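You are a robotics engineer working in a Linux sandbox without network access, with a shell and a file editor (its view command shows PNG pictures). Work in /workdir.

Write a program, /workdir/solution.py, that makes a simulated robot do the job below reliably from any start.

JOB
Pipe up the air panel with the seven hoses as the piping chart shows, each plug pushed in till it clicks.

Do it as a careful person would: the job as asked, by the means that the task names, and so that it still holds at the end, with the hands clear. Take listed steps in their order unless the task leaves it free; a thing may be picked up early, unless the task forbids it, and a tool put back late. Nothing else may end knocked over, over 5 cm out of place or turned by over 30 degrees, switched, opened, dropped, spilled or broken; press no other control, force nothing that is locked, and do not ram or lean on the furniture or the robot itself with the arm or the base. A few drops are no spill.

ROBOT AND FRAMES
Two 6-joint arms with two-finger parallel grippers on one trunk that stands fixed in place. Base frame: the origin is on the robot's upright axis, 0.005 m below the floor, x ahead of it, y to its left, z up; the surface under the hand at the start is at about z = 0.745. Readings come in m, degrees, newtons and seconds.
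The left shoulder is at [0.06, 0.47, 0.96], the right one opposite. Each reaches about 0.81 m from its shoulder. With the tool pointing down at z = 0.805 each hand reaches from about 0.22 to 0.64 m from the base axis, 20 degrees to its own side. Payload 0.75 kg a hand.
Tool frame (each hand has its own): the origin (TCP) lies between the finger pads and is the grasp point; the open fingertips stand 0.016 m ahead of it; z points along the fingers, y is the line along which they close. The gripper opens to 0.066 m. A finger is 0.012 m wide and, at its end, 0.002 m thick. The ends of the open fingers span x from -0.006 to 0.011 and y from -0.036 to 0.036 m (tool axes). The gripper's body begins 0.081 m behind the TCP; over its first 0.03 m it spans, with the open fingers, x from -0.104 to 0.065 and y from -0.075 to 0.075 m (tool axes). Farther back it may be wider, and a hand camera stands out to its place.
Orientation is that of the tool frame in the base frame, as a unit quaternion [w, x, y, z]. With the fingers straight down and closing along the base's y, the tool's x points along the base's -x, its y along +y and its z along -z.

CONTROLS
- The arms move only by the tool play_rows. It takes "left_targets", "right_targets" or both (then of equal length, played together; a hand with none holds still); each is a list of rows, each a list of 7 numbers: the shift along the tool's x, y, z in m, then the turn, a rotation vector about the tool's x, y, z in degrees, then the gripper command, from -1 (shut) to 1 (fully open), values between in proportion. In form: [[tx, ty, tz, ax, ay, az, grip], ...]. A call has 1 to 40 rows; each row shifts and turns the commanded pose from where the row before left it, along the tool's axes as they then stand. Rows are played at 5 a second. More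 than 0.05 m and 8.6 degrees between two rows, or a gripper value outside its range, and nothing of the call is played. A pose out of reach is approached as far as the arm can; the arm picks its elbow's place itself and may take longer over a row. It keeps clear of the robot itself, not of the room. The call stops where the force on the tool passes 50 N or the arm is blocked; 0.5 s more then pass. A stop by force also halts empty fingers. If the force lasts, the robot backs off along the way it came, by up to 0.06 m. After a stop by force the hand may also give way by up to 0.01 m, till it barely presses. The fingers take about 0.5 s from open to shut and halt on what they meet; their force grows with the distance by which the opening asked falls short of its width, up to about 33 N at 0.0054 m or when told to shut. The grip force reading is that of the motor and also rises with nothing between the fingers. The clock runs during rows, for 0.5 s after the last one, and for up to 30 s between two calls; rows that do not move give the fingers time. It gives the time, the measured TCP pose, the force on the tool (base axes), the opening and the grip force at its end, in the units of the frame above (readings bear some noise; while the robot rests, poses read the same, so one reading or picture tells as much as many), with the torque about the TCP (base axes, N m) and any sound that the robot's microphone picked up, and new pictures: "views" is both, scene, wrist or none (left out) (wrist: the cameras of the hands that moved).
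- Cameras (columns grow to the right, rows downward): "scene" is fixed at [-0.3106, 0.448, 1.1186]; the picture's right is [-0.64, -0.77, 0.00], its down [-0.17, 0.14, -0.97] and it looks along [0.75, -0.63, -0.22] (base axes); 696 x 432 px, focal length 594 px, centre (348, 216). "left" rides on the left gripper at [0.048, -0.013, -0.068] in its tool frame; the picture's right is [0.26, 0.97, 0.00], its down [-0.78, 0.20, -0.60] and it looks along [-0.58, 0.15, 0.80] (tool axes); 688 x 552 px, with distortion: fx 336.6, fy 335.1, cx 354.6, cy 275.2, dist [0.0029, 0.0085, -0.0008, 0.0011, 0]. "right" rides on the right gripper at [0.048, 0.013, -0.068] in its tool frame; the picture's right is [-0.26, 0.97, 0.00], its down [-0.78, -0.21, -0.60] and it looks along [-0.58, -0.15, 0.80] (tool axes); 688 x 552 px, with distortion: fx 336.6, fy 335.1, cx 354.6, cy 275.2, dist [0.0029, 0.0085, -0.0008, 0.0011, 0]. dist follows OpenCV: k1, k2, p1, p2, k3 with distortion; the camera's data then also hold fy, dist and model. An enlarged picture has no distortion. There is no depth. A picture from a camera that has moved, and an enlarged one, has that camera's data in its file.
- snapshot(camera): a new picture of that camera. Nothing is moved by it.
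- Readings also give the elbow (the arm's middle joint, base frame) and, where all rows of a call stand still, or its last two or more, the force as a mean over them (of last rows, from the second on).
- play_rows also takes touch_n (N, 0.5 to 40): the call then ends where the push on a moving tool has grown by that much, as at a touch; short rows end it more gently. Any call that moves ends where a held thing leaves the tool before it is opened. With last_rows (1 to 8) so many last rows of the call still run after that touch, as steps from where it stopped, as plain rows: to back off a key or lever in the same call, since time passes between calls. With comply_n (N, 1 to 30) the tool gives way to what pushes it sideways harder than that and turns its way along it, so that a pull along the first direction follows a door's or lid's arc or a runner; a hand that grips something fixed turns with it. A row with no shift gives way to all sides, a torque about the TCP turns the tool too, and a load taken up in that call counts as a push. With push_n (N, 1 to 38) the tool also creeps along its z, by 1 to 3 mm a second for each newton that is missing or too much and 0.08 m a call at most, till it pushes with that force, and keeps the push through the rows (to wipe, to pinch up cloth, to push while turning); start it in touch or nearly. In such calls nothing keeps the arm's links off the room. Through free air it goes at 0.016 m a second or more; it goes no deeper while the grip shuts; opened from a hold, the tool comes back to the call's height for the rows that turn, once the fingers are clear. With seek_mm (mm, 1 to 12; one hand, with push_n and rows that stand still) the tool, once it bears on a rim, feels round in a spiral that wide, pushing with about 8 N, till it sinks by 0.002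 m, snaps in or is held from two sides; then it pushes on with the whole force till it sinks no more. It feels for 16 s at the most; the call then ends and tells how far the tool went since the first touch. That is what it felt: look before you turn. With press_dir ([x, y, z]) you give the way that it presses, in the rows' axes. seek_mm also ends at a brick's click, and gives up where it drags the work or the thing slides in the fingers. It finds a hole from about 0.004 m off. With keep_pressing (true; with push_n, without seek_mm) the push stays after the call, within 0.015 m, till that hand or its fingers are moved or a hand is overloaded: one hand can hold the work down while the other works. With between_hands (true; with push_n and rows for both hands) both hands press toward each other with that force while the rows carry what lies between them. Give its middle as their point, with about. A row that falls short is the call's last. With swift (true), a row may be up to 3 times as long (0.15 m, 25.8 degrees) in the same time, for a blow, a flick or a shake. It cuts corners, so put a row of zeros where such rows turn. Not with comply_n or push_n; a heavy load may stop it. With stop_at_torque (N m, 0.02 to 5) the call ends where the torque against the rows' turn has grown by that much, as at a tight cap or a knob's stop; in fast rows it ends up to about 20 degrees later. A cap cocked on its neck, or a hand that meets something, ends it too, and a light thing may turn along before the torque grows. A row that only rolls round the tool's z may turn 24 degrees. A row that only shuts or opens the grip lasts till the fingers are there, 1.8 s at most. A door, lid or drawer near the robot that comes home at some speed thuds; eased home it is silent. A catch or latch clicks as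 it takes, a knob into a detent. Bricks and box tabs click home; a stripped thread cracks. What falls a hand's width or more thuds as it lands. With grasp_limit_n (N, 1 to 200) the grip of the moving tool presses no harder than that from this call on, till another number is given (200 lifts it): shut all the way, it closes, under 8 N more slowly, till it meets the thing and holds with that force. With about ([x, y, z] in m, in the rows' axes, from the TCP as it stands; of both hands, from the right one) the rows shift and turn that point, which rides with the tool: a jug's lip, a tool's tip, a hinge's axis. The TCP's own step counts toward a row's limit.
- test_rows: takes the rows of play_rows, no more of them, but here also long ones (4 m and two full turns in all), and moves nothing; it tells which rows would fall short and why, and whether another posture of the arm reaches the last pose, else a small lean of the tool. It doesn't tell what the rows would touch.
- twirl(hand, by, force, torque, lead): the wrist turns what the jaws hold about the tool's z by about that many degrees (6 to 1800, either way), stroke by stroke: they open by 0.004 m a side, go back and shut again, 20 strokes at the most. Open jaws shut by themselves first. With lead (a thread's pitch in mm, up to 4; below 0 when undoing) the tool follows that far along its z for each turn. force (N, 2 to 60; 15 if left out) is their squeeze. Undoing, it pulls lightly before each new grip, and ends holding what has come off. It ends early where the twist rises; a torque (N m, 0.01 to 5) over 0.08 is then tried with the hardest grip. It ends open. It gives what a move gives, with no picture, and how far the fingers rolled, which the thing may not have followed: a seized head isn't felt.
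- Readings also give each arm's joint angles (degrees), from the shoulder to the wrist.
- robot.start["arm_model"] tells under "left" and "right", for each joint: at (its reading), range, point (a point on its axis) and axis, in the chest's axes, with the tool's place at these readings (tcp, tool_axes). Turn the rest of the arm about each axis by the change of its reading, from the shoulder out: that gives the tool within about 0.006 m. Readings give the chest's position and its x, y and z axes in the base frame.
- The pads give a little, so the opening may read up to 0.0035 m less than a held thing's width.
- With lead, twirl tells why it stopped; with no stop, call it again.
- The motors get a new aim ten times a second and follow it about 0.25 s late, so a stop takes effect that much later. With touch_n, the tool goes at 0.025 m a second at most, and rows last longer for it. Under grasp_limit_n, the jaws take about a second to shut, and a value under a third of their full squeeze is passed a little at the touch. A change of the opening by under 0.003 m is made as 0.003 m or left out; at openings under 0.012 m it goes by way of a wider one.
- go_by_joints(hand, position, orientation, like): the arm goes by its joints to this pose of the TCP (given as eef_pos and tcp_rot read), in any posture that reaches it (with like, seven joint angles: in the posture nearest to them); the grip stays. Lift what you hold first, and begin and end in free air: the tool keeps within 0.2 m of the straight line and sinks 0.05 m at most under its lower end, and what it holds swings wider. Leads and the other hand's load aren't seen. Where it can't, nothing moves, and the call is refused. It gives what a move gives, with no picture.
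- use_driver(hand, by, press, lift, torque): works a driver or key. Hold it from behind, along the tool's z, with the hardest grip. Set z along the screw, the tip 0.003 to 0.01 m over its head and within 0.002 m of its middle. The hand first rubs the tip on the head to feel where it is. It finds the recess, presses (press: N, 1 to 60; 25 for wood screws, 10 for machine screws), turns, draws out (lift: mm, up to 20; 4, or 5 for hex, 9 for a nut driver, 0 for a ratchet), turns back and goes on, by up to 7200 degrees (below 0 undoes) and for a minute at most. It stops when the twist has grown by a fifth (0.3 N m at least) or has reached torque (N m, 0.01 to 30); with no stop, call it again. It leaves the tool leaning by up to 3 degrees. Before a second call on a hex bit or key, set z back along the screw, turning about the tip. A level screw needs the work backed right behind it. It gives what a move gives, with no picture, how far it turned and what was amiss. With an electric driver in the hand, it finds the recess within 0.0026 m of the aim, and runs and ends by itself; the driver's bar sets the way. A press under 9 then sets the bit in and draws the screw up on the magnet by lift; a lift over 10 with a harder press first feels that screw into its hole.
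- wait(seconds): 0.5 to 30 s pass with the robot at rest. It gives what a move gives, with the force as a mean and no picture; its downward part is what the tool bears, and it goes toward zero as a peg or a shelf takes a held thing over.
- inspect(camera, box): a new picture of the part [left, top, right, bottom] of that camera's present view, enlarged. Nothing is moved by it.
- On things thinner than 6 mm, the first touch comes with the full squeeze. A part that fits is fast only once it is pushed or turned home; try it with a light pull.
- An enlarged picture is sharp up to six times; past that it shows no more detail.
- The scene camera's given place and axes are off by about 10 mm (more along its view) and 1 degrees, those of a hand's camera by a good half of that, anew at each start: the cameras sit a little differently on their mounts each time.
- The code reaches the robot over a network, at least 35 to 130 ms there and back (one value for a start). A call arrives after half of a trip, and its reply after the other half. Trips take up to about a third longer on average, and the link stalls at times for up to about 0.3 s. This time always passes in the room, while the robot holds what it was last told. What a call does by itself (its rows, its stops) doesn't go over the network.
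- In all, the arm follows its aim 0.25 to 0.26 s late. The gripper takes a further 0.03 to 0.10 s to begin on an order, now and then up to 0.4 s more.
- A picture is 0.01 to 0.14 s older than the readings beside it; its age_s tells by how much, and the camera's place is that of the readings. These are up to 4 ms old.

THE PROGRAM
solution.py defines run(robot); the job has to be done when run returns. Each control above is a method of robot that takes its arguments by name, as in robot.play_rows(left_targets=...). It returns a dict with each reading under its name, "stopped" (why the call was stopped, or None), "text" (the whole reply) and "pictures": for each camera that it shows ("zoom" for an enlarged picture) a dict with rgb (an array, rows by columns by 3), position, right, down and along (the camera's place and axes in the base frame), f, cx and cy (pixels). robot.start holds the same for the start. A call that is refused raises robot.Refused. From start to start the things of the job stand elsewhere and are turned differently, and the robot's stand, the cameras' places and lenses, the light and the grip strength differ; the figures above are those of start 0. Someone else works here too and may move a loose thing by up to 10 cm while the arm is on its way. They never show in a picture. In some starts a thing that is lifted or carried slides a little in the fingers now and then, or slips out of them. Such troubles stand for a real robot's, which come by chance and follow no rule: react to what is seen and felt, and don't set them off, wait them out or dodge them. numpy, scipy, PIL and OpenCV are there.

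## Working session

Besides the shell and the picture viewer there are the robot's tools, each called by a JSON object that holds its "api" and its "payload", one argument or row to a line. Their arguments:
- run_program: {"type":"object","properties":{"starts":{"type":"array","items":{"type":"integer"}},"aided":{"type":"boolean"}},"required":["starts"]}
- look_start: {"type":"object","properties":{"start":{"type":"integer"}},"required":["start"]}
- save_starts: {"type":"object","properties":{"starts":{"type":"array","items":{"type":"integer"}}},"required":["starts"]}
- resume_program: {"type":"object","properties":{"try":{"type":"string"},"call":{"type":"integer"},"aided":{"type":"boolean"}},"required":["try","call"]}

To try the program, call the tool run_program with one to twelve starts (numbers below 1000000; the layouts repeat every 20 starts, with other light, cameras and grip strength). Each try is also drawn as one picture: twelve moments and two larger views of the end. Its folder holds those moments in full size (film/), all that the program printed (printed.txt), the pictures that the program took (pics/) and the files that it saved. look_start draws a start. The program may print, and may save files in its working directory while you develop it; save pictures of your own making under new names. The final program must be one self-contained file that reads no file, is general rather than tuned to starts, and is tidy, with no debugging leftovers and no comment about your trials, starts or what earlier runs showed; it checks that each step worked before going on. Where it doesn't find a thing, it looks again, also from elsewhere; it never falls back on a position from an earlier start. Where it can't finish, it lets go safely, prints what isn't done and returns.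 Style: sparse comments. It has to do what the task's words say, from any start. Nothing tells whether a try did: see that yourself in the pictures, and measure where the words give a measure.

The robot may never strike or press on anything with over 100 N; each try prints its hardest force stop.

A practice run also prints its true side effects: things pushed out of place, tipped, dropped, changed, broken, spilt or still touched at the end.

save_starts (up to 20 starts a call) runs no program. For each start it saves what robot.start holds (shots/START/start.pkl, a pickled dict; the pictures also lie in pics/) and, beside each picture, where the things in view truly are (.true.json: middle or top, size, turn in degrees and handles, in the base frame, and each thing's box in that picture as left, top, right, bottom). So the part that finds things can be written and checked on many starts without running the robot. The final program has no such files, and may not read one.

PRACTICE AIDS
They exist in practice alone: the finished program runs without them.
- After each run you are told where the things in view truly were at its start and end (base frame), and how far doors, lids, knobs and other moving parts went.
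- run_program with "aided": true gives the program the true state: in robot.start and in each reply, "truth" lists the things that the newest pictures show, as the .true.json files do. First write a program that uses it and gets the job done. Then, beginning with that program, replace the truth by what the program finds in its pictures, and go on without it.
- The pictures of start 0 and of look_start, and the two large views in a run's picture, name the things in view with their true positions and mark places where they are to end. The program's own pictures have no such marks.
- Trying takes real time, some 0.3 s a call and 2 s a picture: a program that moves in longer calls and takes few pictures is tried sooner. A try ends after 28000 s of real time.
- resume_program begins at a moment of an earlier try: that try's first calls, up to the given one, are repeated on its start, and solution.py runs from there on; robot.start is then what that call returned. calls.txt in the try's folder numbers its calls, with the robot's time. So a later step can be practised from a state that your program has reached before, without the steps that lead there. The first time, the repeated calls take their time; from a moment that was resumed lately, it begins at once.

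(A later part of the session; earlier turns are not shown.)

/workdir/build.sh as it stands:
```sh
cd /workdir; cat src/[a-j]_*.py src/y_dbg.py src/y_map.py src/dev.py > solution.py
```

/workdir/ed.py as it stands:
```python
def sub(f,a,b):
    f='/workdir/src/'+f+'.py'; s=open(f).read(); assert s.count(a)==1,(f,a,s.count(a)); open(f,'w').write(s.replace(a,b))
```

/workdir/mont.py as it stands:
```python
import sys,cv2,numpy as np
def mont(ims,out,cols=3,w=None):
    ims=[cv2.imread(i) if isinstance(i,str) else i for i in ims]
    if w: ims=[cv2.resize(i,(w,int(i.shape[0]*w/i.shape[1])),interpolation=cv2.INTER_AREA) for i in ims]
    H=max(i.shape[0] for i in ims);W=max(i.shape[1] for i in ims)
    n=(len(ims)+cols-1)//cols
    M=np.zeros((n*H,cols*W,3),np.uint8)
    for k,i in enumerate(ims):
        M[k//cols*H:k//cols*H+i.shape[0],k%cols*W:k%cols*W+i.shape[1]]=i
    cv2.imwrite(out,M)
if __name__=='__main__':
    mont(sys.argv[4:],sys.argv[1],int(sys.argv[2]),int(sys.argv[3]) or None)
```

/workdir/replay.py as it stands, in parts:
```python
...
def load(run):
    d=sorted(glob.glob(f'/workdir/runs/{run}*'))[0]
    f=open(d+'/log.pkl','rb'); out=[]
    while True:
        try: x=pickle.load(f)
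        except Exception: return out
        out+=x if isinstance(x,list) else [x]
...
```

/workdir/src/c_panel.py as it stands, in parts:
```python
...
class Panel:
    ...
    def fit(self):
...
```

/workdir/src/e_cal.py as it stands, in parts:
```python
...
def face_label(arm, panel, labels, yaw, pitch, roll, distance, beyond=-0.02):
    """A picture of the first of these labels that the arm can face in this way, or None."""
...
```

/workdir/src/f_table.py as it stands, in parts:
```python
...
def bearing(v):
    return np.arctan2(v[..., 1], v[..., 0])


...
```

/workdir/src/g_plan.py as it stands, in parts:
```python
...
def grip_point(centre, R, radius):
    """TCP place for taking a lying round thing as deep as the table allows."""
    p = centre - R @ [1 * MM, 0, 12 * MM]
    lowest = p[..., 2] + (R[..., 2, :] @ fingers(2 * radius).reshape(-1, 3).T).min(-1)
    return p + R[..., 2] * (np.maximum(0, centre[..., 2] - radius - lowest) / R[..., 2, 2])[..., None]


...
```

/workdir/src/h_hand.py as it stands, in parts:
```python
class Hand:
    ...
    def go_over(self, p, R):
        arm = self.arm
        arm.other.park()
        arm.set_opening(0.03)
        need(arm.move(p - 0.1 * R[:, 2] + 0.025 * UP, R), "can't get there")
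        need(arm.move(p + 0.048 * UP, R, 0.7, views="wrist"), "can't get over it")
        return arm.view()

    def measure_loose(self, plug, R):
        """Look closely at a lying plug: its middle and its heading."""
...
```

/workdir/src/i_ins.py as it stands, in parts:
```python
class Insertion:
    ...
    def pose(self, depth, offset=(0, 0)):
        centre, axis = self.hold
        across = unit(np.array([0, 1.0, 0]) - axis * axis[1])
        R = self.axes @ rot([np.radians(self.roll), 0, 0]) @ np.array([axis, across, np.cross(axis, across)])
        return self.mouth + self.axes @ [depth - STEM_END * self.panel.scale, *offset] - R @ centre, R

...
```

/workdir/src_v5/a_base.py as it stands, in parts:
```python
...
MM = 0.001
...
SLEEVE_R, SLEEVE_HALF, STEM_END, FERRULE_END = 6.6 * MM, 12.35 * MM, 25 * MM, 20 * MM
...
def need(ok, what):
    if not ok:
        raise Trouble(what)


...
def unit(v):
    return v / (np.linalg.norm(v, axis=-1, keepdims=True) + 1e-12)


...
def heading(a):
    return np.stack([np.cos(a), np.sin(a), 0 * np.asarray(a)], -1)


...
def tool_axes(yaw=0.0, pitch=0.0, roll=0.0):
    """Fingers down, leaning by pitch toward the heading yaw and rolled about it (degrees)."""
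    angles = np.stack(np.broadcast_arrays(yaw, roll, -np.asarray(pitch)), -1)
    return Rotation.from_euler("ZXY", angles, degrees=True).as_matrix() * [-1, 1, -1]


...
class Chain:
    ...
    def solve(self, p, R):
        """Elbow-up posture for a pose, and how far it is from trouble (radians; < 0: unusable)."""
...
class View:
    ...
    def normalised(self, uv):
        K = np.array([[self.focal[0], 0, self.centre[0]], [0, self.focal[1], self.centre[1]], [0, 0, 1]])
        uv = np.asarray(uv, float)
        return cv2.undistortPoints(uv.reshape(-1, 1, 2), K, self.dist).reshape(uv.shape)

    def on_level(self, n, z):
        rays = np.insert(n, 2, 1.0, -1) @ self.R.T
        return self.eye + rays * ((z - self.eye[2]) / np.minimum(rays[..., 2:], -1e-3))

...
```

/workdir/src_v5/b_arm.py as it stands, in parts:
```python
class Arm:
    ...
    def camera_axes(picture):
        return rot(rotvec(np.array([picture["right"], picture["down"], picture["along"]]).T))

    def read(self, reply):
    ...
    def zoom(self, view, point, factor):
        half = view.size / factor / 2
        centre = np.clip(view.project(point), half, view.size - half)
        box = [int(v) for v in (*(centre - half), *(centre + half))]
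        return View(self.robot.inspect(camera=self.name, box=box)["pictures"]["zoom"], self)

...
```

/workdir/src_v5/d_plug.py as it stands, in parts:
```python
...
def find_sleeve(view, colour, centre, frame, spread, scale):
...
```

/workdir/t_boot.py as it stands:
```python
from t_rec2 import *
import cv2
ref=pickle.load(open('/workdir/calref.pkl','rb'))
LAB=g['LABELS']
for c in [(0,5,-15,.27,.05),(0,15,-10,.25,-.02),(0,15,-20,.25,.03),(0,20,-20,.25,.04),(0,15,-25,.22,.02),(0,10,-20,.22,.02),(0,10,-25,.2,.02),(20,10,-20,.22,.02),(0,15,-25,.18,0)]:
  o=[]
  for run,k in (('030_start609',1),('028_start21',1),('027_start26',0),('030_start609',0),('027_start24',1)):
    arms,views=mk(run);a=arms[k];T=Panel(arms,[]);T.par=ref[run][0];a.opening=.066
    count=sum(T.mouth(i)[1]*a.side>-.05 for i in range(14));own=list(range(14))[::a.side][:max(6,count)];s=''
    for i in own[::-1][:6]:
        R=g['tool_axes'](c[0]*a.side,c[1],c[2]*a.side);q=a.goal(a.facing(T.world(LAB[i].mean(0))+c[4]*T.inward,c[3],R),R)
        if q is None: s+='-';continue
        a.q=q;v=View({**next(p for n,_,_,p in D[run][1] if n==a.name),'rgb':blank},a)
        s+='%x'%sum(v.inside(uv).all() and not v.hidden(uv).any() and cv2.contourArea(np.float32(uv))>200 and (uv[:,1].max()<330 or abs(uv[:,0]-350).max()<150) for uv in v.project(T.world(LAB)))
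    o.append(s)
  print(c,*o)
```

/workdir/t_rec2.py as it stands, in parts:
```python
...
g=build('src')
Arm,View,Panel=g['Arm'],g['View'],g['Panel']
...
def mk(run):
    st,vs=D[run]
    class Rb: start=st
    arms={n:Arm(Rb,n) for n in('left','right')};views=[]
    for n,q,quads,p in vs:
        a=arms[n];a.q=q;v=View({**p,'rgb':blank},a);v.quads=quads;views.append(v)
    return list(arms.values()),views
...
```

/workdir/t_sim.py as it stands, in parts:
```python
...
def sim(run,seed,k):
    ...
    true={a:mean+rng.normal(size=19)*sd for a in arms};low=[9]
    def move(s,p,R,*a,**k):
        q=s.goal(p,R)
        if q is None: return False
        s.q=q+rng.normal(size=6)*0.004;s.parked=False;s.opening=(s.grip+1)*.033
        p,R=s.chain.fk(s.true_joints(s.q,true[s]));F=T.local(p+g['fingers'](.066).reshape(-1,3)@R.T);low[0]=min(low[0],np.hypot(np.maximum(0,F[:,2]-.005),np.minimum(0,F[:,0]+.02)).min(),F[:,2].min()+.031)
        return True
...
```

```bash
cd /workdir && python - <<'EOF'
from ed import sub
sub('e_cal','0, 5, -15, 0.27, 0.05)','0, 15, -25, 0.22, 0.02)')
sub('e_cal','''SLANTS = [(-40, 5, -20, 0.2), (50, 0, -15, 0.17), (0, -20, -10, 0.13), (-35, 5, 10, 0.14), (35, 0, 0, 0.2)]''','''SLANTS = [(0, 15, -10, 0.25), (-40, 5, -20, 0.2), (50, 0, -15, 0.17), (0, -20, -10, 0.13), (-35, 5, 10, 0.14),
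          (35, 0, 0, 0.2)]''')
sub('e_cal','own[(len(SLANTS) - 1 - k) * len(own) // 6]','own[(len(SLANTS) - 1 - k) * len(own) // len(SLANTS)]')
EOF
cat > t_tilt.py <<'EOF'
from t_rec2 import *
import cv2,json,re
from mont import mont
ref=pickle.load(open('/workdir/calref.pkl','rb'))
run='030_start811';arms,views=mk(run);P=Panel(arms,[]);P.par=ref[run][0];a=arms[1];a.par=ref[run][1][1];a.opening=.03
rot,UP,norm=g['rot'],g['UP'],g['norm']
fs=sorted(glob.glob('runs/029_start811/pics/*zoom.png'),key=lambda f:int(re.findall(r'\d+',f)[-1]))
ims=[]
for k in (33,40,42,45,46,48,50,52,54,56,58,60,61):
    j=json.load(open(fs[k][:-3]+'json'));j['rgb']=cv2.imread(fs[k])[...,::-1]
    R=a.camera_axes(j)@a.mount_R.T;p=np.array(j['position'])-R@a.mount_t;a.q=a.chain.solve(p,R)[0]
    v=View(j,a);c0=v.on_level(v.normalised(v.size/2.),P.table+.0066);R=a.pose()[1];ang=g['bearing'](R[:,1])-np.pi/2
    best=None;o=''
    for tilt in (0,.35,.7):
        fr=rot(UP*ang)@rot([0,tilt,0]);st=c0+g['unit'](v.eye-c0)*.02*tilt
        c,ax,q=g['find_sleeve'](v,'green',st,fr,[.005,.005,.003,.15 if tilt else .03,.15],P.scale)
        o+=' | %s tilt %.0f q %.2f'%((c-c0)*1000,np.degrees(np.arcsin(-ax[2])),q)
        if best is None or q>best[0]: best=q,v.dbg
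    print(k,o)
    im=v.rgb[...,::-1].copy()
    for u in best[1][0]: cv2.circle(im,tuple(u.round().astype(int)),3,(0,0,255),-1)
    ims.append(im)
mont(ims,'/tmp/m.png',5,280)
EOF
export OMP_NUM_THREADS=1; (python t_sim.py 44 70 1.5 v > /tmp/s1.txt & python t_tilt.py; wait); cut -c1-150 /tmp/s1.txt
```

```text
33  | [-1.88  1.29 -6.47] tilt 2 q 0.36 | [-5.03  3.51  7.27] tilt 35 q 0.98 | [-5.04  3.52  7.31] tilt 35 q 0.98
40  | [-5.89  5.42  8.05] tilt 35 q 0.98 | [-6.1   5.58  8.64] tilt 36 q 0.98 | [-6.11  5.58  8.66] tilt 36 q 0.98
42  | [ 0.64  1.58 -1.33] tilt -2 q 0.94 | [ 0.64  1.58 -1.34] tilt -2 q 0.94 | [ 0.75  1.4  -1.49] tilt -0 q 0.94
45  | [-3.82 -0.91  7.51] tilt 2 q 0.30 | [-2.61  1.36  8.74] tilt 37 q 0.98 | [-2.62  1.35  8.78] tilt 37 q 0.98
46  | [-1.97 -2.91  8.79] tilt 38 q 0.98 | [-2.08 -3.24  9.39] tilt 39 q 0.98 | [-2.09 -3.26  9.43] tilt 39 q 0.98
48  | [-2.43 -2.53  8.97] tilt 39 q 0.96 | [-2.51 -2.78  9.46] tilt 40 q 0.98 | [-2.51 -2.8   9.49] tilt 40 q 0.98
50  | [-2.19 -2.11  9.24] tilt 39 q 0.98 | [-2.26 -2.34  9.68] tilt 40 q 0.98 | [-2.27 -2.35  9.71] tilt 40 q 0.98
52  | [-6.14  0.88  9.32] tilt 38 q 0.91 | [-6.49  0.89  9.96] tilt 38 q 0.98 | [-6.51  0.89  9.99] tilt 39 q 0.98
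54  | [-5.39  0.62  8.81] tilt 38 q 0.98 | [-5.68  0.72  9.45] tilt 39 q 0.98 | [-5.69  0.73  9.47] tilt 39 q 0.98
56  | [-5.84 -1.8   8.24] tilt 37 q 0.98 | [-6.01 -2.05  8.83] tilt 38 q 0.98 | [-6.01 -2.07  8.86] tilt 38 q 0.98
58  | [-5.61 -2.81  8.74] tilt 38 q 0.98 | [-5.76 -3.03  9.25] tilt 39 q 0.98 | [-5.77 -3.04  9.27] tilt 39 q 0.98
60  | [-3.28  0.47 -1.17] tilt 1 q 0.26 | [-3.1  -1.11  7.19] tilt 34 q 0.28 | [-2.49 -3.39 12.97] tilt 38 q 0.23
61  | [0.01 0.09 0.26] tilt 11 q 0.96 | [ 0.24 -0.19  0.94] tilt 12 q 0.98 | [ 0.26 -0.21  1.  ] tilt 12 q 0.98
028_start21 44 [0.69 1.42 2.51 5.84] low 25 [(np.float64(0.48), [(23, 23), (12, 15)])]
022_start38 45 [0.54 0.88 1.86 3.36] low 24 [(np.float64(0.52), [(22, 24), (15, 16)])]
027_start30 46 [0.2  0.55 0.53 0.83] low 20 [(np.float64(0.44), [(14, 16), (20, 21)])]
027_start24 47 [0.86 1.96 1.05 1.89] low 32 [(np.float64(0.5), [(20, 21), (15, 17)])]
030_start609 48 [0.87 1.97 1.76 3.18] low 22 [(np.float64(0.44), [(23, 23), (10, 13)])]
028_start15
  49
  FAILED
  ('guess', True, [(0, 3), (5, 5), (5, 5), (5, 5), (0, 0), (0, 0), (0, 0), (0, 0)], array([ 1.98,  4.89, 16.5 , -0.32,  0.65]))
  ('study', 'left', True, [(3, 3), (5, 5), (5, 5), (5, 5), (1, 1), (4, 4), (4, 4), (5, 5), (7, 7), (2, 2), (4, 4), (4, 4), (1, 1), (2, 2), (2, 2), (2,
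  ('study', 'right', False, [(0, 0), (0, 0), (0, 0), (0, 0), (0, 2), (0, 2), (0, 2), (0, 1)])
  ('guess', True, [(0, 0), (0, 0), (0, 0), (0, 0), (0, 1), (5, 5), (5, 5), (6, 6)], array([ 2.28,  4.  ,  3.7 , -0.27,  0.04]))
  ('study', 'left', True, [(1, 1), (5, 5), (5, 5), (6, 6), (1, 1), (4, 4), (5, 5), (4, 4), (6, 6), (2, 2), (4, 4), (4, 4), (1, 1), (2, 2), (3, 3), (3,
  ('study', 'right', False, [(0, 0), (0, 0), (0, 0), (0, 0), (0, 3), (0, 2), (0, 2), (0, 1)])
  ('guess', True, [(0, 0), (0, 0), (0, 0), (0, 0), (0, 3), (4, 4), (5, 5), (4, 4)], array([ 4.8 ,  3.47, -0.64, -0.4 ,  0.57]))
  ('study', 'left', True, [(3, 3), (4, 4), (5, 5), (4, 4), (1, 1), (4, 4), (5, 5), (4, 4), (7, 7), (2, 2), (3, 3), (3, 3), (1, 1), (2, 2), (2, 2), (3,
  ('study', 'right', False, [(0, 0), (0, 0), (0, 0), (0, 0), (0, 3), (0, 2), (0, 2), (0, 1)])
  ('guess', True, [(0, 0), (0, 0), (0, 0), (0, 0), (0, 2), (6, 6), (5, 5), (6, 6)], array([ 1.22,  5.31, 12.7 , -0.02,  0.68]))
  ('study', 'left', True, [(2, 2), (6, 6), (5, 5), (6, 6), (1, 1), (4, 4), (4, 4), (4, 4), (7, 7), (2, 2), (4, 4), (3, 3), (1, 1), (2, 2), (3, 3), (2,
  ('study', 'right', False, [(0, 0), (0, 0), (0, 0), (0, 0), (0, 3), (0, 2), (0, 2), (0, 1)])
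027_start26 50 [1.99 3.69 0.81 1.9 ] low 21 [(np.float64(0.53), [(13, 16), (24, 25)])]
022_start40 51 [1.03 1.38 1.04 2.43] low 13 [(np.float64(0.52), [(14, 17), (21, 22)])]
028_start21 52 [1.79 5.4  1.06 1.24] low 28 [(np.float64(0.5), [(22, 23), (13, 15)])]
022_start38 53 [1.01 1.59 1.39 3.65] low 15 [(np.float64(0.49), [(22, 22), (14, 16)])]
027_start30 54 [0.62 2.04 2.63 5.06] low 22 [(np.float64(0.59), [(14, 16), (26, 26)])]
027_start24 55 [1.03 2.13 1.24 2.09] low 33 [(np.float64(0.53), [(19, 20), (16, 18)])]
030_start609
  56
  FAILED
  ('guess', True, [(0, 2), (5, 5), (5, 5), (0, 2), (0, 0), (0, 0), (0, 0), (0, 0)], array([-9.94, 27.21, -1.35,  2.8 ,  1.28]))
  ('study', 'left', True, [(2, 2), (5, 5), (5, 5), (2, 2), (1, 1), (3, 3), (3, 3), (4, 4), (4, 4), (6, 6), (5, 5), (2, 2), (4, 4), (1, 1), (1, 1), (2,
  ('study', 'right', False, [(0, 0), (0, 0), (0, 0), (0, 0), (0, 3), (0, 3), (0, 2)])
  ('guess', True, [(0, 0), (0, 0), (0, 0), (0, 0), (0, 2), (0, 3), (5, 5), (5, 5)], array([-12.75,  23.35,   5.31,   2.95,  -0.72]))
  ('study', 'left', True, [(2, 2), (3, 3), (5, 5), (5, 5), (1, 1), (3, 3), (4, 4), (3, 3), (6, 6), (5, 5), (2, 2), (4, 4), (2, 2), (1, 1), (2, 2), (2,
  ('study', 'right', False, [(0, 0), (0, 0), (0, 0), (0, 0), (0, 2), (0, 3), (0, 2)])
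  ('guess', True, [(0, 1), (0, 0), (0, 0), (0, 0), (0, 2), (4, 4), (4, 4), (0, 4)], array([-10.18,  25.65,   8.66,   2.23,  -0.38]))
  ('study', 'left', True, [(2, 2), (4, 4), (4, 4), (4, 4), (1, 1), (3, 3), (3, 3), (4, 4), (3, 3), (6, 6), (4, 4), (2, 2), (4, 4), (2, 2), (1, 1), (2,
  ('study', 'right', False, [(0, 1), (0, 0), (0, 0), (0, 0), (0, 4), (0, 2), (0, 2)])
  ('guess', False, [(0, 0), (0, 0), (0, 0), (0, 0), (0, 2), (0, 0), (0, 0), (0, 0)], array([  24.67, -233.22,  -11.79,   -7.96,   -2.81]))
028_start15 57 [1.5  4.04 3.34 6.6 ] low 27 [(np.float64(0.43), [(23, 23), (10, 13)])]
027_start26 58 [0.76 1.52 1.2  2.64] low 16 [(np.float64(0.5), [(14, 17), (24, 24)])]
022_start40 59 [0.88 1.85 1.19 3.55] low 18 [(np.float64(0.46), [(14, 17), (22, 22)])]
028_start21
  60
  FAILED
  ('guess', False, [(0, 0), (0, 0), (0, 0), (0, 0), (0, 0), (0, 0), (0, 0), (0, 0)], array([ -20.  , -189.91,  -10.54,   -2.13,   -1.93]))
  ('guess', False, [(0, 2), (0, 1), (0, 0), (0, 0), (0, 1), (0, 2), (0, 1), (0, 1)], array([ -20.  , -189.91,  -10.54,   -2.13,   -1.93]))
  ('guess', True, [(4, 4), (4, 4), (4, 4), (0, 1), (0, 0), (0, 0), (0, 1), (0, 3)], array([ -2.16,  17.34, -13.97,   2.52,   0.32]))
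  ('study', 'left', True, [(4, 4), (4, 4), (4, 4), (1, 1), (4, 4), (3, 3), (5, 5), (8, 8), (2, 2), (4, 4), (2, 2), (1, 1), (1, 1), (1, 1), (1, 1), (1,
  ('study', 'right', False, [(0, 0), (0, 0), (0, 1), (0, 3), (0, 2), (0, 2), (0, 3), (0, 3), (0, 2)])
  ('guess', False, [(0, 0), (0, 0), (0, 0), (0, 0), (0, 0), (0, 0), (0, 0), (0, 0)], array([ -20.  , -189.91,  -10.54,   -2.13,   -1.93]))
022_start38 61 [0.41 0.8  4.04 9.99] low 30 [(np.float64(0.48), [(26, 30), (15, 17)])]
027_start30 62 [1.1  1.52 2.18 5.35] low 20 [(np.float64(0.52), [(14, 16), (23, 23)])]
027_start24 63 [1.68 3.33 0.69 1.26] low 29 [(np.float64(0.53), [(22, 22), (15, 17)])]
030_start609 64 [0.73 1.08 1.76 3.02] low 13 [(np.float64(0.47), [(24, 24), (11, 14)])]
028_start15
  65
  FAILED
  ('guess', False, [(0, 1), (4, 4), (0, 4), (0, 3), (0, 0), (0, 0), (0, 0), (0, 0)], array([  7.13, -32.82,  -6.2 ,   2.36,   3.47]))
  ('guess', True, [(0, 0), (0, 0), (0, 0), (0, 0), (0, 1), (4, 4), (5, 5), (5, 5)], array([ -6.11, -14.23,  14.09,  -1.77,   0.45]))
  ('study', 'left', True, [(1, 1), (4, 4), (5, 5), (5, 5), (4, 4), (5, 5), (3, 3), (6, 6), (1, 1), (3, 3), (2, 2), (2, 2), (2, 2), (3, 3), (3, 3), (2,
  ('study', 'right', False, [(0, 0), (0, 0), (0, 0), (0, 0), (0, 4), (0, 2), (0, 3), (0, 2), (0, 2), (0, 1)])
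  ('guess', True, [(0, 1), (0, 0), (0, 0), (0, 0), (0, 1), (0, 3), (4, 4), (5, 5)], array([ -1.18, -13.38,   6.14,  -1.96,   0.92]))
  ('study', 'left', True, [(1, 1), (3, 3), (4, 4), (5, 5), (4, 4), (5, 5), (5, 5), (7, 7), (2, 2), (3, 3), (3, 3), (1, 1), (2, 2), (3, 3), (3, 3), (0,
  ('study', 'right', False, [(0, 1), (0, 0), (0, 0), (0, 0), (0, 4), (0, 4), (0, 3), (0, 2), (0, 2), (0, 1)])
  ('guess', True, [(0, 0), (0, 0), (0, 0), (0, 0), (0, 1), (4, 4), (6, 6), (0, 3)], array([-10.35, -16.05,   8.62,  -1.22,  -0.5 ]))
  ('study', 'left', True, [(1, 1), (4, 4), (6, 6), (3, 3), (4, 4), (5, 5), (4, 4), (7, 7), (2, 2), (3, 3), (2, 2), (1, 1), (1, 1), (3, 3), (3, 3), (3,
  ('study', 'right', False, [(0, 0), (0, 0), (0, 0), (0, 0), (0, 4), (0, 4), (0, 2), (0, 3), (0, 2), (0, 1)])
027_start26
  66
  FAILED
  ('guess', True, [(0, 2), (0, 0), (0, 0), (0, 0), (0, 3), (5, 5), (5, 5), (6, 6)], array([  7.67, -26.05, -14.77,  -2.57,  -0.73]))
  ('study', 'right', True, [(3, 3), (5, 5), (5, 5), (6, 6), (3, 3), (3, 3), (3, 3), (4, 4), (4, 4), (4, 4), (7, 7), (2, 2), (3, 3), (1, 1), (1, 1), (1
  ('study', 'left', False, [(0, 2), (0, 0), (0, 0), (0, 0), (0, 3), (0, 3), (0, 4), (0, 4), (0, 4)])
  ('guess', True, [(0, 2), (0, 0), (0, 0), (0, 0), (0, 2), (4, 4), (5, 5), (5, 5)], array([ 13.01, -21.47,  -0.45,  -1.95,  -0.15]))
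  ('study', 'right', True, [(2, 2), (4, 4), (5, 5), (5, 5), (3, 3), (3, 3), (3, 3), (4, 4), (4, 4), (5, 5), (6, 6), (2, 2), (2, 2), (2, 2), (1, 1), (1
  ('study', 'left', False, [(0, 2), (0, 0), (0, 0), (0, 0), (0, 4), (0, 4), (0, 4), (0, 4), (0, 4)])
  ('guess', True, [(0, 2), (0, 0), (0, 0), (0, 0), (0, 3), (4, 4), (5, 5), (5, 5)], array([ 10.68, -24.3 , -11.92,  -2.98,  -0.15]))
  ('study', 'right', True, [(3, 3), (4, 4), (5, 5), (5, 5), (2, 2), (3, 3), (4, 4), (3, 3), (5, 5), (7, 7), (2, 2), (2, 2), (1, 1), (1, 1), (1, 1), (2
  ('study', 'left', False, [(0, 2), (0, 0), (0, 0), (0, 0), (0, 3), (0, 4), (0, 4), (0, 3), (0, 4)])
  ('guess', True, [(0, 1), (0, 0), (0, 0), (0, 0), (0, 3), (5, 5), (6, 6), (6, 6)], array([ 11.96, -26.58, -10.8 ,  -2.73,  -0.45]))
  ('study', 'right', True, [(3, 3), (5, 5), (6, 6), (6, 6), (3, 3), (3, 3), (3, 3), (5, 5), (4, 4), (5, 5), (6, 6), (2, 2), (3, 3), (2, 2), (1, 1), (1
  ('study', 'left', False, [(0, 1), (0, 0), (0, 0), (0, 0), (0, 3), (0, 5), (0, 4), (0, 4), (0, 4)])
022_start40 67 [1.3  3.65 0.74 1.76] low 22 [(np.float64(0.49), [(15, 17), (22, 22)])]
028_start21 68 [1.03 2.03 1.78 2.02] low 20 [(np.float64(0.49), [(22, 23), (12, 14)])]
022_start38 69 [1.74 3.   2.65 4.93] low 18 [(np.float64(0.45), [(21, 22), (14, 16)])]
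```

View /tmp/m.png

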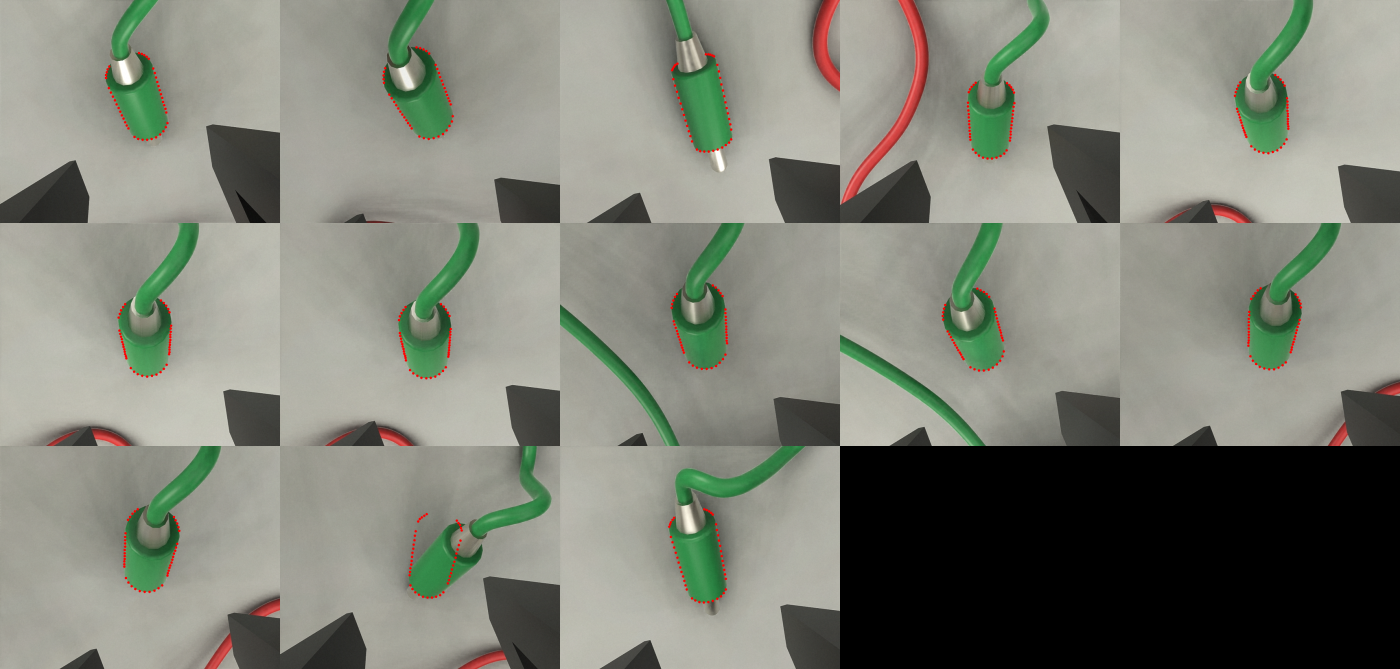

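```bash
cd /workdir && python - <<'EOF'
from ed import sub
sub('e_cal','''    for i in own[::-1]:
        view = face_label(arm, panel, [i], 0, 15, -25, 0.22, 0.02)
''','''    for skip, overview in itertools.product((0, 2), OVERVIEWS):
        view = face_label(arm, panel, own[::-1][skip:], *overview)
''')
sub('e_cal','''# Yaw, pitch and roll of the hand (degrees) and the camera's distance.
''','''# Yaw, pitch and roll of the hand (degrees), the camera's distance, and how far beyond a label it aims.
OVERVIEWS = [(0, 20, -20, 0.25, 0.05), (50, 10, -15, 0.22, 0), (0, 25, -25, 0.26, 0.1), (-30, 20, -20, 0.25, 0.05)]
''')
sub('e_cal','''sum(view.arm is arm for view in panel.views)) for arm in arms]''','''sum(v.arm is arm and len(v.quads) > 1 for v in panel.views)) for arm in arms]''')
sub('e_cal','max(8, taken - 6)','max(8, 0.8 * taken)')

sub('h_hand','''        """Look closely at a lying plug: its middle and its heading."""
        view = self.arm.zoom(self.go_over(grip_point(plug.centre, R, SLEEVE_R), R), plug.centre, 3)
        centre, axis, quality = find_sleeve(view, plug.colour, plug.centre, rot(UP * plug.angle),
                                            [0.005, 0.005, 0.003, 0.03, 0.15], self.panel.scale)
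''','''        """Look closely at a loose plug, which its hose may hold up by the tail: its middle and axis."""
        view, fits = self.arm.zoom(self.go_over(grip_point(plug.centre, R, SLEEVE_R), R), plug.centre, 3), []
        for turn, dip in ((0, 0), (0, 0.5), (0.5, 0.4), (-0.5, 0.4)):
            fits.append(find_sleeve(view, plug.colour, plug.centre + 0.02 * dip * unit(view.eye - plug.centre),
                                    rot(UP * (plug.angle + turn)) @ rot([0, dip, 0]),
                                    [0.005, 0.005, 0.003, 0.15 if dip else 0.03, 0.15], self.panel.scale))
            if fits[-1][2] > 0.75:
                break
        centre, axis, quality = max(fits, key=lambda fit: fit[2] + 0.1 * (fit is fits[0]))
''')
sub('h_hand','''        need(quality > 0.5 and norm((centre - plug.centre)[:2]) < 9 * MM, "the plug isn't where it was")
        return centre, np.arctan2(axis[1], axis[0])
''','''        leeway = (13 if quality > 0.85 else 9) * MM
        need(quality > 0.5 and norm((centre - plug.centre)[:2]) < leeway, "the plug isn't where it was")
        return centre, axis
''')
sub('h_hand','''        centre, angle = self.measure_loose(plug, tool_axes(np.degrees(plug.angle), pitch, roll))
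        R = tool_axes(np.degrees(angle), pitch, roll)
''','''        centre, axis = self.measure_loose(plug, tool_axes(np.degrees(plug.angle), pitch, roll))
        frame = rot(UP * bearing(axis)) @ rot([0, -np.arcsin(axis[2]) * (abs(axis[2]) > 0.12), 0])
        R = frame @ tool_axes(0, min(30, pitch - 20 * min(0, frame[2, 0])), roll)
''')
sub('h_hand','R.T @ heading(angle)','R.T @ frame[:, 0]')
EOF
grep -n "def bearing" -A2 src/*.py; grep -h loose runs/02[1278]_*/dbg.txt | awk '{for(i=1;i<=NF;i++) if($i=="tilt") print $(i+1), $NF}' | sort -n | awk 'NR<=12{print} {a[NR]=$0} END{print "..."; for(i=NR-6;i<=NR;i++)print a[i]; print NR}' | tr '\n' ';'
export OMP_NUM_THREADS=1; (python t_sim.py 44 60 1.5 > /tmp/s1.txt & python t_sim.py 60 76 1.5 > /tmp/s2.txt; wait); cut -c1-110 /tmp/s1.txt /tmp/s2.txt
```

```text
src/f_table.py:32:def bearing(v):
src/f_table.py-33-    return np.arctan2(v[..., 1], v[..., 0])
src/f_table.py-34-
-15.9 1.0;-10.3 0.98;-9.1 0.98;-8.7 0.96;-8.4 0.98;-7.2 1.0;-6.4 0.95;-5.9 1.0;-5.4 0.94;-5.2 0.98;-5.1 0.98;-5.1 0.98;...;3.4 0.68;6.1 0.82;13.4 0.59;13.8 0.52;14.2 0.55;14.5 0.52;14.9 0.48;529;028_start21 44 [0.84 1.4  1.17 1.65] low 25 [(np.float64(0.52), [(23, 19), (11, 9)])]
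022_start38 45 [1.01 1.27 3.23 6.61] low 26 [(np.float64(0.5), [(21, 18), (15, 11)])]
027_start30 46 [0.88 1.39 0.86 1.66] low 20 [(np.float64(0.5), [(14, 13), (21, 15)])]
027_start24 47 [0.3  0.82 0.88 2.05] low 33 [(np.float64(0.49), [(20, 19), (15, 13)])]
030_start609 48 [1.74 4.32 1.09 1.76] low 22 [(np.float64(0.46), [(23, 18), (10, 7)])]
028_start15 49 FAILED
027_start26 50 [1.78 3.32 1.   2.17] low 20 [(np.float64(0.53), [(13, 13), (23, 16)])]
022_start40 51 [0.95 2.09 2.45 5.43] low 14 [(np.float64(0.49), [(15, 13), (22, 14)])]
028_start21 52 [0.34 0.66 1.61 2.58] low 28 [(np.float64(0.51), [(22, 18), (13, 10)])]
022_start38 53 [2.06 3.58 0.43 0.59] low 14 [(np.float64(0.46), [(21, 14), (13, 11)])]
027_start30 54 [0.58 2.35 0.85 1.45] low 21 [(np.float64(0.52), [(14, 14), (22, 14)])]
027_start24 55 [0.9  2.01 1.86 3.33] low 33 [(np.float64(0.57), [(19, 18), (16, 13)])]
030_start609 56 FAILED
028_start15 57 [1.7  3.92 1.86 4.01] low 28 [(np.float64(0.45), [(23, 23), (11, 8)])]
027_start26 58 [1.37 2.52 0.9  1.28] low 14 [(np.float64(0.56), [(13, 13), (23, 13)])]
022_start40 59 [0.67 1.77 0.37 0.86] low 19 [(np.float64(0.42), [(15, 11), (22, 18)])]
028_start21 60 FAILED
022_start38 61 [2.65 4.73 3.91 7.69] low 27 [(np.float64(0.49), [(18, 15), (15, 10)])]
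027_start30 62 [0.66 1.09 1.57 3.71] low 23 [(np.float64(0.48), [(14, 12), (22, 19)])]
027_start24 63 [0.97 2.05 1.1  1.37] low 29 [(np.float64(0.48), [(22, 20), (15, 12)])]
030_start609 64 [0.59 1.91 1.75 3.93] low 16 [(np.float64(0.46), [(23, 15), (14, 12)])]
028_start15 65 FAILED
027_start26 66 FAILED
022_start40 67 [0.83 2.64 0.67 1.63] low 22 [(np.float64(0.5), [(15, 13), (22, 15)])]
028_start21 68 [0.82 2.35 1.78 3.32] low 22 [(np.float64(0.5), [(23, 17), (11, 8)])]
022_start38 69 [1.48 1.91 4.21 7.59] low 18 [(np.float64(0.53), [(21, 17), (13, 10)])]
027_start30 70 [1.19 1.73 1.13 2.7 ] low 25 [(np.float64(0.56), [(14, 12), (21, 19)])]
027_start24 71 [1.38 4.66 1.54 2.11] low 26 [(np.float64(0.52), [(19, 19), (15, 13)])]
030_start609 72 [1.03 2.53 2.92 5.19] low 28 [(np.float64(0.47), [(23, 20), (13, 10)])]
028_start15 73 [0.73 1.52 1.17 2.87] low 22 [(np.float64(0.49), [(23, 16), (12, 9)])]
027_start26 74 [1.03 1.47 0.73 1.82] low 25 [(np.float64(0.49), [(13, 13), (24, 19)])]
022_start40 75 [1.23 1.87 1.37 2.96] low 23 [(np.float64(0.47), [(14, 11), (23, 16)])]
```

```bash
cd /workdir && python - <<'EOF'
from ed import sub
sub('h_hand','''        frame = rot(UP * bearing(axis)) @ rot([0, -np.arcsin(axis[2]) * (abs(axis[2]) > 0.12), 0])
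        R = frame @ tool_axes(0, min(30, pitch - 20 * min(0, frame[2, 0])), roll)
''','''        dip = -np.arcsin(axis[2]) if axis[2] < -0.12 else 0.0
        frame = rot(UP * bearing(axis)) @ rot([0, dip, 0])
        R = frame @ tool_axes(0, max(pitch, min(25, np.degrees(dip))), roll)
''')
s=open('t_sim.py').read()
s=s.replace("    def move(s,p","    if V: print([np.degrees(true[a][:6]).round(1) for a in arms])\n    def move(s,p")
open('t_sim.py','w').write(s)
EOF
export OMP_NUM_THREADS=1; (for s in 49 56 60; do python t_sim.py $s $((s+1)) 1.5 v; done > /tmp/s1.txt & for s in 65 66; do python t_sim.py $s $((s+1)) 1.5 v; done > /tmp/s2.txt; wait); cat /tmp/s1.txt /tmp/s2.txt | grep -v "guess\|True" | cut -c1-190 
```

```text
[array([ 0.2, -1.1, -4. , -0.2, -4. , -0.4]), array([2.6, 2.8, 2.9, 2. , 1.7, 3.1])]
028_start15
  49
  FAILED
  ('study', 'right', False, [(0, 0), (0, 0), (0, 0), (0, 0), (0, 4), (0, 1), (0, 4), (0, 3), (0, 4), (0, 1), (0, 4), (0, 3)])
  ('study', 'right', False, [(0, 0), (0, 0), (0, 0), (0, 0), (0, 4), (0, 1), (0, 4), (0, 3), (0, 4), (0, 1), (0, 3), (0, 3)])
  ('study', 'right', False, [(0, 0), (0, 0), (0, 0), (0, 0), (0, 4), (0, 1), (0, 3), (0, 4), (0, 4), (0, 1), (0, 3), (0, 3)])
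  ('study', 'right', False, [(0, 0), (0, 0), (0, 0), (0, 0), (0, 4), (0, 1), (0, 3), (0, 3), (0, 4), (0, 0), (0, 3), (0, 3)])
[array([ 2.7,  1.3,  2.7, -3.6,  0.3,  1.3]), array([ 2.1,  2.1, -0.4,  0.1,  1.8,  2.4])]
030_start609
  56
  FAILED
  ('study', 'right', False, [(0, 0), (0, 0), (0, 0), (0, 0), (0, 4), (0, 4), (0, 3), (0, 4), (0, 4), (0, 3)])
  ('study', 'right', False, [(0, 0), (0, 0), (0, 0), (0, 0), (0, 4), (0, 3), (0, 3), (0, 4), (0, 5), (0, 3)])
  ('study', 'right', False, [(0, 1), (0, 0), (0, 0), (0, 0), (0, 3), (0, 4), (0, 3), (0, 4), (0, 4), (0, 1)])
[array([ 1.9,  2.1,  2.1, -0.5,  2. ,  1.3]), array([-2.3,  2.4,  1.5,  4.2, -1.6, -2.3])]
028_start21
  60
  FAILED
  ('study', 'right', False, [(0, 0), (0, 0), (0, 1), (0, 3), (0, 4), (0, 2), (0, 4), (0, 2), (0, 4), (0, 2), (0, 4), (0, 2)])
[array([-1.4,  0.2, -0.8, -3.4,  0.6,  1.6]), array([ 1.8,  3.1, -1.4, -3.9, -1.7, -0.3])]
028_start15
  65
  FAILED
  ('study', 'right', False, [(0, 0), (0, 0), (0, 0), (0, 0), (0, 4), (0, 1), (0, 3), (0, 3), (0, 3), (0, 1), (0, 3), (0, 4)])
  ('study', 'right', False, [(0, 2), (0, 0), (0, 0), (0, 0), (0, 3), (0, 0), (0, 4), (0, 3), (0, 3), (0, 1), (0, 4), (0, 4)])
  ('study', 'right', False, [(0, 0), (0, 0), (0, 0), (0, 0), (0, 4), (0, 1), (0, 4), (0, 2), (0, 4), (0, 1), (0, 4), (0, 4)])
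[array([-2.8,  0.9,  0.9,  1.2,  0.6,  0.7]), array([ 1.9, -1.3, -3.2, -2.9, -0.1, -4.8])]
027_start26
  66
  FAILED
  ('study', 'left', False, [(0, 2), (0, 0), (0, 0), (0, 0), (0, 4), (0, 1), (0, 2), (0, 3), (0, 3), (0, 2), (0, 2), (0, 4)])
  ('study', 'left', False, [(0, 2), (0, 0), (0, 0), (0, 0), (0, 4), (0, 2), (0, 2), (0, 2), (0, 3), (0, 2), (0, 2), (0, 3)])
  ('study', 'left', False, [(0, 2), (0, 0), (0, 0), (0, 0), (0, 3), (0, 1), (0, 2), (0, 3), (0, 4), (0, 1), (0, 2), (0, 5)])
  ('study', 'left', False, [(0, 1), (0, 0), (0, 0), (0, 0), (0, 3), (0, 2), (0, 2), (0, 3), (0, 4), (0, 2), (0, 2), (0, 4)])
```

```bash
cd /workdir && sed -i 's/^for c in .*/for c in [(0,20,-20,.25,.05),(0,25,-25,.26,.1),(-30,20,-20,.25,.05),(0,20,-20,.32,.06),(0,25,-25,.32,.1),(0,25,-15,.32,.08),(0,20,-25,.3,.04),(-15,20,-20,.3,.06),(0,20,-20,.3,.02),(-30,15,-20,.3,.03)]:/' t_boot.py && python t_boot.py
```

```text
(0, 20, -20, 0.25, 0.05) --5554 -66665 665666 456576 777665
(0, 25, -25, 0.26, 0.1) --3432 -33442 343444 666787 555443
(-30, 20, -20, 0.25, 0.05) -75544 553321 665333 555455 554431
(0, 20, -20, 0.32, 0.06) -78876 888876 898887 455788 999986
(0, 25, -25, 0.32, 0.1) -55553 666654 555555 456688 777665
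(0, 25, -15, 0.32, 0.08) --7665 -77665 -67776 457778 778776
(0, 20, -25, 0.3, 0.04) 888876 999976 898888 455777 999987
(-15, 20, -20, 0.3, 0.06) 888976 889986 999998 455545 668765
(0, 20, -20, 0.3, 0.02) 998876 987776 898888 345555 998876
(-30, 15, -20, 0.3, 0.03) 445432 545432 554443 577766 655632
```

```bash
cd /workdir && python - <<'EOF'
from ed import sub
sub('e_cal','[(0, 20, -20, 0.25, 0.05), (50, 10, -15, 0.22, 0), (0, 25, -25, 0.26, 0.1), (-30, 20, -20, 0.25, 0.05)]','[(0, 20, -20, 0.3, 0.03), (-15, 20, -20, 0.3, 0.06), (0, 15, -25, 0.22, 0.02)]')
EOF
export OMP_NUM_THREADS=1; (for s in 49 56 60 32 38; do python t_sim.py $s $((s+1)) 1.5; done > /tmp/s1.txt & for s in 65 66 54 1 13; do python t_sim.py $s $((s+1)) 1.5; done > /tmp/s2.txt; wait); cat /tmp/s1.txt /tmp/s2.txt | cut -c1-130; sh build.sh; python -m pyflakes solution.py
```

```text
028_start15 49 FAILED
030_start609 56 FAILED
028_start21 60 FAILED
030_start609 32 [0.69 1.54 1.12 1.44] low 12 [(np.float64(0.5), [(25, 14), (11, 8)])]
027_start30 38 FAILED
028_start15 65 FAILED
027_start26 66 FAILED
027_start30 54 [0.65 1.09 2.71 5.85] low 21 [(np.float64(0.56), [(14, 13), (25, 19)])]
028_start15 1 [0.89 1.28 0.91 1.84] low 18 [(np.float64(0.49), [(25, 20), (11, 9)])]
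022_start38 13 [3.27 6.96 1.53 4.72] low 21 [(np.float64(0.46), [(20, 16), (15, 12)])]
python3.13: No module named pyflakes
```

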